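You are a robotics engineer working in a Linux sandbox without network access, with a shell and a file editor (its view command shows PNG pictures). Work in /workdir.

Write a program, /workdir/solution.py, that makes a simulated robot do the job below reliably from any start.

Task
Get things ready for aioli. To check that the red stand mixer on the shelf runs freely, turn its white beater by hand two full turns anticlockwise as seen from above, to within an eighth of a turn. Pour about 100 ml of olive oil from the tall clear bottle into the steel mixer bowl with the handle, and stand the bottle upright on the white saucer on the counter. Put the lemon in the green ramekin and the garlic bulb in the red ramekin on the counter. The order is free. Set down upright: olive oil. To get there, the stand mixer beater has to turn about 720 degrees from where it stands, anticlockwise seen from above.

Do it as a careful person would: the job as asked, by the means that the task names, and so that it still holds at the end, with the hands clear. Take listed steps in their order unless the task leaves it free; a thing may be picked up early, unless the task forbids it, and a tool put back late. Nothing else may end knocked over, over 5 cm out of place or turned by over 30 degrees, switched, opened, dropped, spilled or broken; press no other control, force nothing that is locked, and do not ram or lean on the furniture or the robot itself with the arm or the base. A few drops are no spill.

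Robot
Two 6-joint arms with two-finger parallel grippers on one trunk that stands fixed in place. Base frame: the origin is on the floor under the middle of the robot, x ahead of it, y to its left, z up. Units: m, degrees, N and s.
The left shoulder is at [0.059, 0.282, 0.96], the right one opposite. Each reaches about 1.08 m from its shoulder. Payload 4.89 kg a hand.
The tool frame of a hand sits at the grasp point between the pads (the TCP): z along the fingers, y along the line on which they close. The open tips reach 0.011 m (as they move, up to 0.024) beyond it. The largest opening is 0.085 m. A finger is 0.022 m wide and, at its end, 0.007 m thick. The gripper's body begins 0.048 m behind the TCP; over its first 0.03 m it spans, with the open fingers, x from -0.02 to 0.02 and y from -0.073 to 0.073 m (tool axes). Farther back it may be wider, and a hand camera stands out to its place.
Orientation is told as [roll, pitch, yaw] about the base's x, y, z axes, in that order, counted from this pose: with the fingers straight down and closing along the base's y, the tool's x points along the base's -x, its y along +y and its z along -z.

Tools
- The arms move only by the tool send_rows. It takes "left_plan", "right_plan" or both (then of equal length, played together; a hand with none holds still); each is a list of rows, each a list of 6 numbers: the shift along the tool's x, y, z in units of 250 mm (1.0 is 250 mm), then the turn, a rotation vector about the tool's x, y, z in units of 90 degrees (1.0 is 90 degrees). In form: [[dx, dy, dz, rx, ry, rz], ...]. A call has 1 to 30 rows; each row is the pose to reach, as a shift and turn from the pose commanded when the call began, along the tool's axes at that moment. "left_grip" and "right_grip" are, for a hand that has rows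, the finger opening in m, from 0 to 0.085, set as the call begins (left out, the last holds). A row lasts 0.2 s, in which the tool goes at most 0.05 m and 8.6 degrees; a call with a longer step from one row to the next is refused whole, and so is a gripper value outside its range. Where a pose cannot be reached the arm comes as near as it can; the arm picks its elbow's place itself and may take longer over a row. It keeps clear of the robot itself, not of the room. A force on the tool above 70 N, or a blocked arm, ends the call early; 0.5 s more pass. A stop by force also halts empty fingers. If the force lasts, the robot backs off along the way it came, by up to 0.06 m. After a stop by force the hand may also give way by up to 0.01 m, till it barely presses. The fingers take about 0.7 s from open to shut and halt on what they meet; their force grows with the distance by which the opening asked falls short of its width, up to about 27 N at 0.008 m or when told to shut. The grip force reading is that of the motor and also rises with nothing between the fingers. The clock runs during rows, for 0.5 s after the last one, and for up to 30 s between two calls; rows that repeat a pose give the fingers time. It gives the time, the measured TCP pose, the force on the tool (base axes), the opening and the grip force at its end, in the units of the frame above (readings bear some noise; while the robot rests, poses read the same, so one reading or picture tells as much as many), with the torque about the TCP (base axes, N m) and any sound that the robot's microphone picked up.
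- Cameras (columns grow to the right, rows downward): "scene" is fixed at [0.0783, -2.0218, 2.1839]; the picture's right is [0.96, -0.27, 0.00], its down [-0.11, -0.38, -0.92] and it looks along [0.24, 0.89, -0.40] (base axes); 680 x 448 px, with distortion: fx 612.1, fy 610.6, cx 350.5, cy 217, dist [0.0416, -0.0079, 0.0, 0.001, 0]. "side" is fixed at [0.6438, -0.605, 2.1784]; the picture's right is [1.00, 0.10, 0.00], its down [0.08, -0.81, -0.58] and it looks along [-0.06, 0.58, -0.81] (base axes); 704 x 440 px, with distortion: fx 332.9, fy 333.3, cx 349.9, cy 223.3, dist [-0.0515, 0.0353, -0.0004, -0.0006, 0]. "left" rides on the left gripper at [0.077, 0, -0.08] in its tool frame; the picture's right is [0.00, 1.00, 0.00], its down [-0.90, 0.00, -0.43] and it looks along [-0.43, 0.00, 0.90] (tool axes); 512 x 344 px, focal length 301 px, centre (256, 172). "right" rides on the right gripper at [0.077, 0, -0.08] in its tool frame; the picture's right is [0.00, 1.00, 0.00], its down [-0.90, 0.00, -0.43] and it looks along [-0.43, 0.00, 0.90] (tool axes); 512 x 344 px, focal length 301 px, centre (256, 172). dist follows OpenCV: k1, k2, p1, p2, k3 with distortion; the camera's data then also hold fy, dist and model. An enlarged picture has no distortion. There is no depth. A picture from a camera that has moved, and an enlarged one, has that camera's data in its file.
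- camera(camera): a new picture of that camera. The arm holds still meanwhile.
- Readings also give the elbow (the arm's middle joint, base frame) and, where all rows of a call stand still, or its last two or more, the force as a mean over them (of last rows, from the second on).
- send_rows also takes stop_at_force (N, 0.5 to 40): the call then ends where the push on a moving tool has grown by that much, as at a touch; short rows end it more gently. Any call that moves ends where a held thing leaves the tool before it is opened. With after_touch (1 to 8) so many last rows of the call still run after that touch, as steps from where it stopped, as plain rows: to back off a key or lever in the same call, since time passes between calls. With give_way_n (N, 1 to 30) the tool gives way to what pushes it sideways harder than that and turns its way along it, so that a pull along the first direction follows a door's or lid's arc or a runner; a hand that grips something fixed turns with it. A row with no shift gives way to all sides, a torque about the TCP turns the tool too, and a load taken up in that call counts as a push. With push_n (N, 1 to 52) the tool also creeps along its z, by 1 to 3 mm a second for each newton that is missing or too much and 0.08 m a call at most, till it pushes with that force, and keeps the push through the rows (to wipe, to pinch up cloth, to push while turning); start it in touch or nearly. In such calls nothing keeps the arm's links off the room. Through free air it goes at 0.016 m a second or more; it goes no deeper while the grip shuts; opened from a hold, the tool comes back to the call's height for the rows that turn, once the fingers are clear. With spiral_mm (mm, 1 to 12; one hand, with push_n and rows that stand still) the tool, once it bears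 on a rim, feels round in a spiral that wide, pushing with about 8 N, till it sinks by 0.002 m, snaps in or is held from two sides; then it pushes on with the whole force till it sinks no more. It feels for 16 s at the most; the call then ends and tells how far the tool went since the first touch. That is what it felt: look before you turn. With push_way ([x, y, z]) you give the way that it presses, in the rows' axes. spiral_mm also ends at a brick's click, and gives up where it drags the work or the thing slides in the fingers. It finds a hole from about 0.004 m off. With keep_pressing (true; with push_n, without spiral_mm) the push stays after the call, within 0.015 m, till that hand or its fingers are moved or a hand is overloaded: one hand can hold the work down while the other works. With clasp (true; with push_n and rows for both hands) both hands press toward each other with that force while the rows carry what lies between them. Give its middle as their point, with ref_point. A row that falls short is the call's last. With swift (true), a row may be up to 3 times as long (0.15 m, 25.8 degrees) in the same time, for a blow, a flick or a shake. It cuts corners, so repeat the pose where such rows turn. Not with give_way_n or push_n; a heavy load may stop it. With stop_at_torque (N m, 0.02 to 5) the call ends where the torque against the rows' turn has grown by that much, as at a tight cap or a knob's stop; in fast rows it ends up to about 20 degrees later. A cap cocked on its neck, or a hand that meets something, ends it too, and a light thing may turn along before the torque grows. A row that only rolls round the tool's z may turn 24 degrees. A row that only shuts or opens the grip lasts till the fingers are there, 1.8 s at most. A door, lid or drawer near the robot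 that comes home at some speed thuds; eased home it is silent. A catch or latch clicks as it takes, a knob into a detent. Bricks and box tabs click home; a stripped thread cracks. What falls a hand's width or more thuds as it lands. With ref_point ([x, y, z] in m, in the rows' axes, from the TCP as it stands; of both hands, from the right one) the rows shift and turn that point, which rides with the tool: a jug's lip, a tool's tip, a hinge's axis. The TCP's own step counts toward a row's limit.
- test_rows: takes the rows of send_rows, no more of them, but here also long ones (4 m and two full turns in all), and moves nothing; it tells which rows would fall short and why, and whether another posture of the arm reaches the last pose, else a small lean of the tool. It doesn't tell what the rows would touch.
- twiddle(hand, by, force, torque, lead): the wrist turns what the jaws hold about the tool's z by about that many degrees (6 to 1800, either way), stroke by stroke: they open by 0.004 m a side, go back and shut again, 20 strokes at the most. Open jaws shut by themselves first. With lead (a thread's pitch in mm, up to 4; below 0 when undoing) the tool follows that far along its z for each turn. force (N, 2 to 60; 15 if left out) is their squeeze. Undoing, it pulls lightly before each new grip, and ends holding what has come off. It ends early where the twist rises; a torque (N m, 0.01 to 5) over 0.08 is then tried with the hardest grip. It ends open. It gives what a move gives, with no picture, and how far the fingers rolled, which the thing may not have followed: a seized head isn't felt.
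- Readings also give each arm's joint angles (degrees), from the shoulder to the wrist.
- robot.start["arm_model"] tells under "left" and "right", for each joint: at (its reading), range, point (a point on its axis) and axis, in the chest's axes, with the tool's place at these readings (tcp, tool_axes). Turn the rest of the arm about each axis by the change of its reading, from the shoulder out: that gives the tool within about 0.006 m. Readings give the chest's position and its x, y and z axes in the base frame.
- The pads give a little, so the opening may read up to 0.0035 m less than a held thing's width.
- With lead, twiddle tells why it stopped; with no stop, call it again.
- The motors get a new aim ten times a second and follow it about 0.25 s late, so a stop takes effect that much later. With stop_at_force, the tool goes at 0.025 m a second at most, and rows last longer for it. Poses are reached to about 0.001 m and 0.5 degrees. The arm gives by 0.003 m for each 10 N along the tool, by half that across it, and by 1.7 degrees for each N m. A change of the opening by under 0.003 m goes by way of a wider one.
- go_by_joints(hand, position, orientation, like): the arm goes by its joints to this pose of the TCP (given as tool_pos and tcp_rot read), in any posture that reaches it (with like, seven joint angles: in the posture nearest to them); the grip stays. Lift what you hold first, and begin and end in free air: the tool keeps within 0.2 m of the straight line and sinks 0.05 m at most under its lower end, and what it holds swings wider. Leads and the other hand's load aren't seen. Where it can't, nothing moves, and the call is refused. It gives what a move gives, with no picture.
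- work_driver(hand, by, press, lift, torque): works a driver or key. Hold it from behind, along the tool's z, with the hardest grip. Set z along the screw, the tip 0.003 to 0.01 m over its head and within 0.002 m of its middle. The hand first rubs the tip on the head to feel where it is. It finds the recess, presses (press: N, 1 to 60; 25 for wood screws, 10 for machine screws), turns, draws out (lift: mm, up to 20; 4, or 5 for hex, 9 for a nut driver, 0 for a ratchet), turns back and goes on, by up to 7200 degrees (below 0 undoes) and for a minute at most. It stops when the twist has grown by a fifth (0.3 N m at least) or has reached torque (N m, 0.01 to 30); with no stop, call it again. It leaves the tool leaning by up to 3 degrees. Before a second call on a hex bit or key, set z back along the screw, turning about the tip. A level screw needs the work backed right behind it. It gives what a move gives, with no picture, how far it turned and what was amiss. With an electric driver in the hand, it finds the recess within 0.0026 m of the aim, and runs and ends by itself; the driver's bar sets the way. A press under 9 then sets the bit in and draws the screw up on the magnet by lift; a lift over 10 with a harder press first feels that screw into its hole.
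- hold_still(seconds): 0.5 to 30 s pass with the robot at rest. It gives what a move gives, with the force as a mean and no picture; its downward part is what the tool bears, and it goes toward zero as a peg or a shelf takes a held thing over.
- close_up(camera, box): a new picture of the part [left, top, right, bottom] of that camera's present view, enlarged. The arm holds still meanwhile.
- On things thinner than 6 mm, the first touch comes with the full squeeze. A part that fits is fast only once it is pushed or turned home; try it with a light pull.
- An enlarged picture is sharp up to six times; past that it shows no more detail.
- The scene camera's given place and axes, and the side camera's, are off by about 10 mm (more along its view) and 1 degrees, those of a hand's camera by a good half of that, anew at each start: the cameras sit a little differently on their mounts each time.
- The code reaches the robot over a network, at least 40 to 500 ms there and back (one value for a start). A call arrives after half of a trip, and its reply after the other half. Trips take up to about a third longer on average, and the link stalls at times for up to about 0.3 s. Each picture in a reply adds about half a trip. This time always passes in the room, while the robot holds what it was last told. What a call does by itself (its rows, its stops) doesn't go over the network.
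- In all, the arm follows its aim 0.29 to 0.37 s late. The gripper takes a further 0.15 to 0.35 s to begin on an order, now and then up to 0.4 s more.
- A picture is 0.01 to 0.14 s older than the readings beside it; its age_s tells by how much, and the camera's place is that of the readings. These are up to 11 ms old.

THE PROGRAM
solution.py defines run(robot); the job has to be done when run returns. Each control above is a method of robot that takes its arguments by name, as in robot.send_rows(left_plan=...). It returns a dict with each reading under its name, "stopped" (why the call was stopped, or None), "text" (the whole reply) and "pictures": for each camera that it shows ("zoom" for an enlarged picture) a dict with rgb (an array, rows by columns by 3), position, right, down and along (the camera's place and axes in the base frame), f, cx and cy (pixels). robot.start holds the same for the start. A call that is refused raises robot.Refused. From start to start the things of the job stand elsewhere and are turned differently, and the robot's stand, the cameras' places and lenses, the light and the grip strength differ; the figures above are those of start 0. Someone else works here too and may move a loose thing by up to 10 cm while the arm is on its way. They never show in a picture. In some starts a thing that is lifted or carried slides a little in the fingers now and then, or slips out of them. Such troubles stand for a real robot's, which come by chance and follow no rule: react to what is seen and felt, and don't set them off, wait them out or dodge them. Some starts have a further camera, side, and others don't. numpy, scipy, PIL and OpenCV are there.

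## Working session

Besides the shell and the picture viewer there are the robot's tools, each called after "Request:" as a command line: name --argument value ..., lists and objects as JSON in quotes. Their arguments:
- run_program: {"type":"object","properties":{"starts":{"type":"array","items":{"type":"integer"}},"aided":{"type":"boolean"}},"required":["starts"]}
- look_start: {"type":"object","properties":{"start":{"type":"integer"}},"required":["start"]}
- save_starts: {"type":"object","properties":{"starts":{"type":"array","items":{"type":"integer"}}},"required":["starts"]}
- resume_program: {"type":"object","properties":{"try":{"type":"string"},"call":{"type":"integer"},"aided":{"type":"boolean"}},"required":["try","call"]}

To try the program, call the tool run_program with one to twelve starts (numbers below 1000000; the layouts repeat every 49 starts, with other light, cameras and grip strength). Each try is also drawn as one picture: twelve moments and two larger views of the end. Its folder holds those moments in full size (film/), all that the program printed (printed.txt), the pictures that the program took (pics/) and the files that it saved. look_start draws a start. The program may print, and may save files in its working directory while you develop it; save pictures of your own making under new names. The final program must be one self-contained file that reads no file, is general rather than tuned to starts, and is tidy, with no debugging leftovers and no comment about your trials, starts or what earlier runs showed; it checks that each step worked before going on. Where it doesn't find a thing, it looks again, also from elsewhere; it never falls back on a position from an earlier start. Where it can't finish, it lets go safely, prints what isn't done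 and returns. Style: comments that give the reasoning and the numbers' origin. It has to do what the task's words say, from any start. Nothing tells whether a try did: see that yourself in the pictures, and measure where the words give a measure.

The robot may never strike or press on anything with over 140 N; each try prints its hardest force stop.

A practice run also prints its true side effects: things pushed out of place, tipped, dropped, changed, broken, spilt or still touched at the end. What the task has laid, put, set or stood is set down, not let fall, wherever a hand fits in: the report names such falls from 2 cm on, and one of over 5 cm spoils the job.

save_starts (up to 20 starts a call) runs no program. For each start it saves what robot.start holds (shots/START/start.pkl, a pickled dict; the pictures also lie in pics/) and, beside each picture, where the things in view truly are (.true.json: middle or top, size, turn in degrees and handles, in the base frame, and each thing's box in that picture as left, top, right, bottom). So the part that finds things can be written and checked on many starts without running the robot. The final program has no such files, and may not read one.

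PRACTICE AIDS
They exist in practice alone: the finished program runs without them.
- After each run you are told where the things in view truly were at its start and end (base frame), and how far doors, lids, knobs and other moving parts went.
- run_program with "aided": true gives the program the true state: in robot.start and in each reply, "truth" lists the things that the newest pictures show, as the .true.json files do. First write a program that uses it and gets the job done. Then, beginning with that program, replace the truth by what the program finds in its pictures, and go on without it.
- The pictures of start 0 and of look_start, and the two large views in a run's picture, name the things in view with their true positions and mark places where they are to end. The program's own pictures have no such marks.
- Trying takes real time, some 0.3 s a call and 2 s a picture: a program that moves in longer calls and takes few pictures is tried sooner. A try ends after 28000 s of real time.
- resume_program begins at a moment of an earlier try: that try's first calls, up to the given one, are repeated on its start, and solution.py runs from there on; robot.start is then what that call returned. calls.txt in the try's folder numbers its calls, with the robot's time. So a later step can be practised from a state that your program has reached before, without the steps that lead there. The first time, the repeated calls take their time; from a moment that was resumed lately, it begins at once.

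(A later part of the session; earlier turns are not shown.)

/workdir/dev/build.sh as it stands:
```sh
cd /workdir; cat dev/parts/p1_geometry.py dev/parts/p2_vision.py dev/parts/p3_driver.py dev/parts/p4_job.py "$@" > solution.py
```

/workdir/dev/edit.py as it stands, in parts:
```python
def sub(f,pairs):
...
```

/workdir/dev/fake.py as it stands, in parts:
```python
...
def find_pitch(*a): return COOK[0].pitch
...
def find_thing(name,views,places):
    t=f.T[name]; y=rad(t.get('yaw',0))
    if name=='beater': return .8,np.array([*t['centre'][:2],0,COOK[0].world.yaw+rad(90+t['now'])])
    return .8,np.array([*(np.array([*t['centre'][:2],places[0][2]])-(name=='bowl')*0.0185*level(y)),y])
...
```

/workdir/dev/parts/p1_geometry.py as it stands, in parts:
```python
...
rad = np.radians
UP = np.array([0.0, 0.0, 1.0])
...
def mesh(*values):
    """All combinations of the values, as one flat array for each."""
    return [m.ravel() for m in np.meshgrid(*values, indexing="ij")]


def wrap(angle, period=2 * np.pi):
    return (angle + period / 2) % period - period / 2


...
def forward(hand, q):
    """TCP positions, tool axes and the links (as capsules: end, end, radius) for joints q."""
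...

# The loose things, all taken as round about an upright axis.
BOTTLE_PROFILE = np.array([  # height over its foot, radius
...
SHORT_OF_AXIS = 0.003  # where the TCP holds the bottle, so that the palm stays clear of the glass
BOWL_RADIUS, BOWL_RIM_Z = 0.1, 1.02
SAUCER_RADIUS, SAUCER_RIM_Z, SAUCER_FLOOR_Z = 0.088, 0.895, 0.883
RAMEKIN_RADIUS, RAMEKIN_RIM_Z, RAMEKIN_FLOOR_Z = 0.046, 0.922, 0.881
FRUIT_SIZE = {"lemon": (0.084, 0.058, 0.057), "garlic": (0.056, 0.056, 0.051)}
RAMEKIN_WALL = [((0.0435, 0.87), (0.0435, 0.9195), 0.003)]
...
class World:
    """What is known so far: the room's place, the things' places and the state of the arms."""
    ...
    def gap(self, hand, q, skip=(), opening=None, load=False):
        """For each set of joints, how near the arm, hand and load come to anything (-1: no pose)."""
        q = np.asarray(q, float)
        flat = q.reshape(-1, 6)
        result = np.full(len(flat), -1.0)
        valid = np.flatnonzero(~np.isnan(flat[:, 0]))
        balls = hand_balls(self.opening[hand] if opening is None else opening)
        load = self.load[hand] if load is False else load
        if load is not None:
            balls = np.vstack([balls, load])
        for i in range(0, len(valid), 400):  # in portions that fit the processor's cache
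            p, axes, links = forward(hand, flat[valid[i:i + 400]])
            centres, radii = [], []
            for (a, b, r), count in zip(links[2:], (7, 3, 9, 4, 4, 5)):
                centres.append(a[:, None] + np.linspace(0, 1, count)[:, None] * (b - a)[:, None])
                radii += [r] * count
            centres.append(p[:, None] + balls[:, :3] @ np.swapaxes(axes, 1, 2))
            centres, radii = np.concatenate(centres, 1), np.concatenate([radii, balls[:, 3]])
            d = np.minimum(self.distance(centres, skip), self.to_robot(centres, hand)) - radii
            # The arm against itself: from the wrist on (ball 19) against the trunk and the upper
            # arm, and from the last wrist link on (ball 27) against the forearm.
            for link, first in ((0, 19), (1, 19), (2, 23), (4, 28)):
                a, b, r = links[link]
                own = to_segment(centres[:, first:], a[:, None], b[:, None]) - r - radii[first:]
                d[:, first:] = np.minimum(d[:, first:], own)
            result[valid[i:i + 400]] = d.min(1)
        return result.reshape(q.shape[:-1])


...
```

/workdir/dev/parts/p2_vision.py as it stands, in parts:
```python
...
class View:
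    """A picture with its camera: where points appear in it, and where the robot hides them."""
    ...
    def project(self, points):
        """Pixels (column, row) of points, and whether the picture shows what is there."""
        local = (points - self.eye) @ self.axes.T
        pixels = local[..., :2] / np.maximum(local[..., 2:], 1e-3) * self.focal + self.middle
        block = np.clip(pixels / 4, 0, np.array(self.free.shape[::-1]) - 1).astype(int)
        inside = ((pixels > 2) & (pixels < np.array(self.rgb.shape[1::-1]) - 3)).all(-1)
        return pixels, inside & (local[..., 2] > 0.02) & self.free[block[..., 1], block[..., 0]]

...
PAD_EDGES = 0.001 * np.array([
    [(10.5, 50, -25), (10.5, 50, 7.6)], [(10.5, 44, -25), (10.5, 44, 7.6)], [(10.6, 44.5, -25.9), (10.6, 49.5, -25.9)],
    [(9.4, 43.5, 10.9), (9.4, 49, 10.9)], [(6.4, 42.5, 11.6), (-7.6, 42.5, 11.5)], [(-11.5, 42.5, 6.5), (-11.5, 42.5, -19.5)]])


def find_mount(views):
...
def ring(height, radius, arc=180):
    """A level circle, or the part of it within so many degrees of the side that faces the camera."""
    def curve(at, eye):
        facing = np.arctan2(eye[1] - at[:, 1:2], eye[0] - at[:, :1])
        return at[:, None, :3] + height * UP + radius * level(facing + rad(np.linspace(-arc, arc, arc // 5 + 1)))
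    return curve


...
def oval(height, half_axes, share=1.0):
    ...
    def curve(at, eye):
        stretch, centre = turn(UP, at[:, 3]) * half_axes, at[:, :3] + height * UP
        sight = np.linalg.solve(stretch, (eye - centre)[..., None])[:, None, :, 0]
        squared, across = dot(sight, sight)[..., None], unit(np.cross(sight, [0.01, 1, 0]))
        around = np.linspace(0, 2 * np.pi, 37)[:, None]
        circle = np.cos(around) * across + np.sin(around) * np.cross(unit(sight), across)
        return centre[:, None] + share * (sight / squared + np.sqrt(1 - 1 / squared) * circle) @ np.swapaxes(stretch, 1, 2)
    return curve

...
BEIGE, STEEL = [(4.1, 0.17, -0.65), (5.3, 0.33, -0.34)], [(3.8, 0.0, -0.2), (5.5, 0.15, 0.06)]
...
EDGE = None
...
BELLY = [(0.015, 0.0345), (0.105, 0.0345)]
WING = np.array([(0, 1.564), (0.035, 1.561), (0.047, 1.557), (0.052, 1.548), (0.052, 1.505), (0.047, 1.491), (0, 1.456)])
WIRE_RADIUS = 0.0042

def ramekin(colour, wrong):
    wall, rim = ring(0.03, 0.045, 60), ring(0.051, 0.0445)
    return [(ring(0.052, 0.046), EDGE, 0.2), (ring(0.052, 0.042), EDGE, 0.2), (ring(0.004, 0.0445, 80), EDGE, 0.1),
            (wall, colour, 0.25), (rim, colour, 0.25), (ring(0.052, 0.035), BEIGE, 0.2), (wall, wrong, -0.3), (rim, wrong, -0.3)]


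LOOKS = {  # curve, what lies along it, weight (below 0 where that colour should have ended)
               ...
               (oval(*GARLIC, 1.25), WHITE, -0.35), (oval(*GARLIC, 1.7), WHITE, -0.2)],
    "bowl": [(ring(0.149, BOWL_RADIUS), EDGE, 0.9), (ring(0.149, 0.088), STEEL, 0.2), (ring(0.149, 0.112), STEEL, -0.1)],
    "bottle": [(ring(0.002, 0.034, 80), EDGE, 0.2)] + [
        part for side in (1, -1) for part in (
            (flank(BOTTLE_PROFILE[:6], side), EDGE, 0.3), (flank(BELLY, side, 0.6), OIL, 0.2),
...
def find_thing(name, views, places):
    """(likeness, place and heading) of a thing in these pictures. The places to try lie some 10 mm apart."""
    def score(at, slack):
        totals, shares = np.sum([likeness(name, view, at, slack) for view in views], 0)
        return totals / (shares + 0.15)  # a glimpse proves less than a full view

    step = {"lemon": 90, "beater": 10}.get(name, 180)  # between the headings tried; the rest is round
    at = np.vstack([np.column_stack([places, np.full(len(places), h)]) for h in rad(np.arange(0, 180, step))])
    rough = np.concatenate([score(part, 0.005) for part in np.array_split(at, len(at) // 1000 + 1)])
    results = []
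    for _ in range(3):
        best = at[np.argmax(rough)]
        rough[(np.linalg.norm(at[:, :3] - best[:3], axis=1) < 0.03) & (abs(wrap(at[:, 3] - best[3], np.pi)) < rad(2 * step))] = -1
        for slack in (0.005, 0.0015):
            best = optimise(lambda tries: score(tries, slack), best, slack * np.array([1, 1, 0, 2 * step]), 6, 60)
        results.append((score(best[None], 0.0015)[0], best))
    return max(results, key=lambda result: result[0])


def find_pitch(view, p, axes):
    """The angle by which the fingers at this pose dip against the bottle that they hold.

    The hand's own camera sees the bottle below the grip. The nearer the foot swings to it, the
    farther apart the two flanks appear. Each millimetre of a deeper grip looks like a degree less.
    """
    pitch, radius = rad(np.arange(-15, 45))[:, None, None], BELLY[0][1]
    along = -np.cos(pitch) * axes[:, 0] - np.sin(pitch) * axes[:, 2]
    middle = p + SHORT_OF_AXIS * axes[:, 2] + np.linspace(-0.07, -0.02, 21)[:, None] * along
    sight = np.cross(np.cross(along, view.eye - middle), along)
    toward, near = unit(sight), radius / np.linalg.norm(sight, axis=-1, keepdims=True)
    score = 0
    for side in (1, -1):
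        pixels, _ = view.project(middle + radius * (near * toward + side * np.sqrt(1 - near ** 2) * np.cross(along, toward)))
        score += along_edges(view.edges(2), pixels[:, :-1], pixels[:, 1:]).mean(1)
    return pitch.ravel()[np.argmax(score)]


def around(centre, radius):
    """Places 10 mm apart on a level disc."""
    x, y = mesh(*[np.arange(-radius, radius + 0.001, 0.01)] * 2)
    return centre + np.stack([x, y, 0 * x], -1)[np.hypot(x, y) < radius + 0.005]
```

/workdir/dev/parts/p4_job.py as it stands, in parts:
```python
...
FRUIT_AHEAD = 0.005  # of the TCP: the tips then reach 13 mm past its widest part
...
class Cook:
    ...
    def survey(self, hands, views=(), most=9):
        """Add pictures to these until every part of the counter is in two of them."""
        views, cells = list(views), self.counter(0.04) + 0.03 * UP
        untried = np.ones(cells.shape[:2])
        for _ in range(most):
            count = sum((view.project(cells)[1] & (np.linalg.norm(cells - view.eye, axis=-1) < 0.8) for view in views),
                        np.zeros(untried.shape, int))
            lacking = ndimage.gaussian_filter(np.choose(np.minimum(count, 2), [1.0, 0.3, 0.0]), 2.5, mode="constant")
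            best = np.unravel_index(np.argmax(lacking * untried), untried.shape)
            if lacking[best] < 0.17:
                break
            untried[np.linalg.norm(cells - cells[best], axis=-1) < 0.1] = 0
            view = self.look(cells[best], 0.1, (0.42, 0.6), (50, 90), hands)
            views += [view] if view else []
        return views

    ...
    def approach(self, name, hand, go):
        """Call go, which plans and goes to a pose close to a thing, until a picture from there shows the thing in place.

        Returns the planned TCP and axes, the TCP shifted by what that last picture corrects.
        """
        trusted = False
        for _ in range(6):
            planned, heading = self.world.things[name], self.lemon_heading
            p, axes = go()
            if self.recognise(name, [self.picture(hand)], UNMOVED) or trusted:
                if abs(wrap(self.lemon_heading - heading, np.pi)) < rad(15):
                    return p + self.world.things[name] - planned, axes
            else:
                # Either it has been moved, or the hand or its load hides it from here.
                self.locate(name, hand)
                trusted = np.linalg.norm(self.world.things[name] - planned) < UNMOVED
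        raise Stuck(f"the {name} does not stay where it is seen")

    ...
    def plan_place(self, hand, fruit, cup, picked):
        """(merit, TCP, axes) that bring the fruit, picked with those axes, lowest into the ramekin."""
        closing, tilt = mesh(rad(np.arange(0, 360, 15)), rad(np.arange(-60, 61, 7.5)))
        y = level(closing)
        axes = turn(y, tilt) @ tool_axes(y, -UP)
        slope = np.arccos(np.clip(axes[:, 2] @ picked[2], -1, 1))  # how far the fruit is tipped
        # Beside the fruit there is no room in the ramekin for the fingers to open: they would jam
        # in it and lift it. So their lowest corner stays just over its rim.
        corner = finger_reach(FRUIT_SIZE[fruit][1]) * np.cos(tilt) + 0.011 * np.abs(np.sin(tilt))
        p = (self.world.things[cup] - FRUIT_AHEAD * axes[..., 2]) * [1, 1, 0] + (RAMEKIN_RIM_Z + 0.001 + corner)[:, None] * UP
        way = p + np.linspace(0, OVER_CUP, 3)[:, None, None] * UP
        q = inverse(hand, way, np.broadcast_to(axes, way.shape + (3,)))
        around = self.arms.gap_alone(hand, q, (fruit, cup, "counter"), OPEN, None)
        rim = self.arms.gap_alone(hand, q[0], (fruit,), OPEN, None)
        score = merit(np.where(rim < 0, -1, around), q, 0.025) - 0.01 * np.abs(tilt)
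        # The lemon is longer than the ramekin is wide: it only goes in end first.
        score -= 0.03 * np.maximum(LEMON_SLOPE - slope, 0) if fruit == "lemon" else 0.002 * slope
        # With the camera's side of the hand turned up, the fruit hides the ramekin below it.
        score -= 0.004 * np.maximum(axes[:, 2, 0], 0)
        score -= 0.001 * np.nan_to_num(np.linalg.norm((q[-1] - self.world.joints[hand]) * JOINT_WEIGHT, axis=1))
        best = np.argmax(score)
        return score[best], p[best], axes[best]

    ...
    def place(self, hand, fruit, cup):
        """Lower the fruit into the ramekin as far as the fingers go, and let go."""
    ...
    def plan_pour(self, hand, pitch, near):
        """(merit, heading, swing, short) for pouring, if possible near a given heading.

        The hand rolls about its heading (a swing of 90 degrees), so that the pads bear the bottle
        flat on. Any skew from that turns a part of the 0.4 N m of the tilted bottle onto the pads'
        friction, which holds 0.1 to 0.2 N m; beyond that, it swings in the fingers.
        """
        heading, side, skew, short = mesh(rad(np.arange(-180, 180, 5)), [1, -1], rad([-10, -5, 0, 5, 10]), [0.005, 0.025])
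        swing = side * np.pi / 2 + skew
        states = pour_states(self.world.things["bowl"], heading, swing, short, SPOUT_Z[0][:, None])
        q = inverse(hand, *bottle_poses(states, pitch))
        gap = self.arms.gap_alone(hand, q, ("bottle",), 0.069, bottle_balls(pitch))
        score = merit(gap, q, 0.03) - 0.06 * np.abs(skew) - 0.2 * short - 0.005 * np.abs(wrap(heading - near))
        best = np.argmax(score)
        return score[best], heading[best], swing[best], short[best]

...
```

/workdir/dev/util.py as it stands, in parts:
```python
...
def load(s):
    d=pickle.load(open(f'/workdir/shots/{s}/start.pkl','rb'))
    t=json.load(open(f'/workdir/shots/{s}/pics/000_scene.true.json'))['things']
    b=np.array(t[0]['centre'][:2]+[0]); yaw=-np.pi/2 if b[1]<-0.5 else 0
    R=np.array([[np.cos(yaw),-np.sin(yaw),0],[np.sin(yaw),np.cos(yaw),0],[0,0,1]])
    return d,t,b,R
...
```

```bash
cd /workdir/dev; export OMP_NUM_THREADS=1; python3 - <<'EOF'
from edit import sub
sub('parts/p1_geometry.py',[
("""BOWL_RADIUS, BOWL_RIM_Z = 0.1, 1.02
SAUCER_RADIUS, SAUCER_RIM_Z, SAUCER_FLOOR_Z = 0.088, 0.895, 0.883
RAMEKIN_RADIUS, RAMEKIN_RIM_Z, RAMEKIN_FLOOR_Z = 0.046, 0.922, 0.881
""","""BOWL_RADIUS = 0.1
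SAUCER_RADIUS, SAUCER_FLOOR_Z = 0.088, 0.883
RAMEKIN_RIM_Z, RAMEKIN_FLOOR_Z = 0.922, 0.881
"""),
("""            # The arm against itself: from the wrist on (ball 19) against the trunk and the upper
            # arm, and from the last wrist link on (ball 27) against the forearm.
""","""            # The arm against itself: the shoulder, upper arm and forearm, each against the balls of
            # the wrist and hand from the first that is not its neighbour.
"""),
("# The loose things, all taken as round about an upright axis.","# The loose things, measured in the same way and all taken as round about an upright axis.")])
sub('parts/p2_vision.py',[
("""    [(10.5, 50, -25), (10.5, 50, 7.6)], [(10.5, 44, -25), (10.5, 44, 7.6)], [(10.6, 44.5, -25.9), (10.6, 49.5, -25.9)],
    [(9.4, 43.5, 10.9), (9.4, 49, 10.9)], [(6.4, 42.5, 11.6), (-7.6, 42.5, 11.5)], [(-11.5, 42.5, 6.5), (-11.5, 42.5, -19.5)]])
""","""    [(10.5, 50, -25), (10.5, 50, 7.6)], [(10.5, 44, -25), (10.5, 44, 7.6)],
    [(10.6, 44.5, -25.9), (10.6, 49.5, -25.9)], [(9.4, 43.5, 10.9), (9.4, 49, 10.9)],
    [(6.4, 42.5, 11.6), (-7.6, 42.5, 11.5)], [(-11.5, 42.5, 6.5), (-11.5, 42.5, -19.5)]])
"""),
("""        return centre[:, None] + share * (sight / squared + np.sqrt(1 - 1 / squared) * circle) @ np.swapaxes(stretch, 1, 2)
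""","""        outline = sight / squared + np.sqrt(1 - 1 / squared) * circle
        return centre[:, None] + share * outline @ np.swapaxes(stretch, 1, 2)
"""),
("""WING = np.array([(0, 1.564), (0.035, 1.561), (0.047, 1.557), (0.052, 1.548), (0.052, 1.505), (0.047, 1.491), (0, 1.456)])
""","""WING = np.array([  # one half of the beater's frame: distance from its axis, height
    (0, 1.564), (0.035, 1.561), (0.047, 1.557), (0.052, 1.548), (0.052, 1.505), (0.047, 1.491), (0, 1.456)])
"""),
("""            (wall, colour, 0.25), (rim, colour, 0.25), (ring(0.052, 0.035), BEIGE, 0.2), (wall, wrong, -0.3), (rim, wrong, -0.3)]
""","""            (wall, colour, 0.25), (rim, colour, 0.25), (ring(0.052, 0.035), BEIGE, 0.2),
            (wall, wrong, -0.3), (rim, wrong, -0.3)]
"""),
("""    "bowl": [(ring(0.149, BOWL_RADIUS), EDGE, 0.9), (ring(0.149, 0.088), STEEL, 0.2), (ring(0.149, 0.112), STEEL, -0.1)],
""","""    "bowl": [(ring(0.149, BOWL_RADIUS), EDGE, 0.9), (ring(0.149, 0.088), STEEL, 0.2),
             (ring(0.149, 0.112), STEEL, -0.1)],
"""),
("""        rough[(np.linalg.norm(at[:, :3] - best[:3], axis=1) < 0.03) & (abs(wrap(at[:, 3] - best[3], np.pi)) < rad(2 * step))] = -1
""","""        near = np.linalg.norm(at[:, :3] - best[:3], axis=1) < 0.03
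        rough[near & (abs(wrap(at[:, 3] - best[3], np.pi)) < rad(2 * step))] = -1
"""),
("""        pixels, _ = view.project(middle + radius * (near * toward + side * np.sqrt(1 - near ** 2) * np.cross(along, toward)))
""","""        aside = side * np.sqrt(1 - near ** 2) * np.cross(along, toward)
        pixels, _ = view.project(middle + radius * (near * toward + aside))
""")])
sub('parts/p4_job.py',[
("""            count = sum((view.project(cells)[1] & (np.linalg.norm(cells - view.eye, axis=-1) < 0.8) for view in views),
                        np.zeros(untried.shape, int))
""","""            count = np.zeros(untried.shape, int)
            for view in views:
                count += view.project(cells)[1] & (np.linalg.norm(cells - view.eye, axis=-1) < 0.8)
"""),
("""        p = (self.world.things[cup] - FRUIT_AHEAD * axes[..., 2]) * [1, 1, 0] + (RAMEKIN_RIM_Z + 0.001 + corner)[:, None] * UP
""","""        p = self.world.things[cup] - FRUIT_AHEAD * axes[..., 2]
        p[:, 2] = RAMEKIN_RIM_Z + 0.001 + corner
"""),
("""        heading, side, skew, short = mesh(rad(np.arange(-180, 180, 5)), [1, -1], rad([-10, -5, 0, 5, 10]), [0.005, 0.025])
""","""        heading, side, skew, short = mesh(rad(np.arange(-180, 180, 5)), [1, -1], rad([-10, -5, 0, 5, 10]),
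                                          [0.005, 0.025])
"""),
('''        """Call go, which plans and goes to a pose close to a thing, until a picture from there shows the thing in place.

        Returns''','''        """Call go, which plans and goes to a pose close to a thing, until a picture from there shows it in place.

        Returns''')])
EOF
sh build.sh; awk 'length>120{print FILENAME": "FNR": "$0}' ../solution.py; (python3 - 1 30 < fake.py > /tmp/f0.txt 2>&1 &); python3 - 14 44 < fake.py; sleep 5; cat /tmp/f0.txt; python3 - ../runs/018_start127 ../runs/020_start129 < cast3.py; python3 - <<'EOF'
import pickle,glob,numpy as np
exec(open('/workdir/solution.py').read())
D=pickle.load(open('/workdir/runs/020_start176/views.pkl','rb')); W=World(); W.mounts=D['mounts']; e=D['log'][36]
W.opening,W.joints,W.load=e['opening'],e['joints'],e['load']; p,a,_=forward('left',e['joints']['left']); print(np.degrees(find_pitch(View(e['pic'],W,'left'),p,a)))
print(find_thing('garlic',[ (setattr(W,'joints',D['log'][25]['joints']),setattr(W,'load',D['log'][25]['load']),setattr(W,'opening',D['log'][25]['opening']),View(D['log'][25]['pic'],W,D['log'][25]['hand']))[-1]],around(np.array([.473,.198,.87]),.05)))
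EOF
md5sum ../solution.py
```

```text
14 [] 0 22 [] ['r 19 85 -90', 'r 25 85 -90']
44 [] 0 20 [] ['l 3 135 -80', 'l 13 135 -80']
1 [] 0 19 [] ['r -7 75 -90', 'r -3 75 -90']
30 [] 0 25 [] ['l 9 130 -80', 'l 19 130 -80']
018_start127 ['beater min 0.49 bottle 0.11', 'beater min 0.76 bottle 0.11']
020_start129 ['beater min 0.76 bottle 0.56', 'beater min 0.76 bottle 0.58']
9.0
(np.float64(0.5822097928183859), array([ 0.47142498,  0.1973604 ,  0.87      , -0.79625493]))
11cc94e5cfda49992110078425d684f0  ../solution.py
```

```bash
cd /workdir; grep -E " p25 " runs/020_start176/log.txt | cut -c1-110; cp solution.py dev/final_a.py; tail -30 solution.py
```

```text
276s c89 p25   find garlic 1 9 0.58 [ 0.471  0.197  0.87  -3.637] err -1
276s c89 p25   find garlic 1 437 0.58 [0.471 0.197 0.87  2.236] err -1
                self.arms.line(hand, p - HOVER * axes[:, 2], pace=0.4)
        for hand in HANDS:
            if self.arms.width(hand) < OPEN - 0.001:
                self.arms.park(hand)
                self.arms.grip(hand, OPEN)


def run(robot):
    cook = Cook(robot)
    steps = {"turn the beater": cook.turn_beater,
             "put the lemon in the green ramekin": lambda: cook.put_in("lemon", "green ramekin"),
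             "put the garlic in the red ramekin": lambda: cook.put_in("garlic", "red ramekin"),
             "pour the oil and stand the bottle on the saucer": cook.oil}
    try:
        cook.find_all()
        # A step gets three tries, and a last one after the others.
        for task in [task for task in steps for _ in range(3)] + list(steps):
            if task in steps:
                try:
                    print("Done:", steps[task]())
                    del steps[task]
                except Stuck as trouble:
                    print(f"Trouble while trying to {task}: {trouble}")
                    cook.let_go()
        for hand in HANDS:
            cook.arms.park(hand)
    except Stuck as trouble:
        print("Cannot go on:", trouble)
    for task in steps:
        print("Not done:", task)
```

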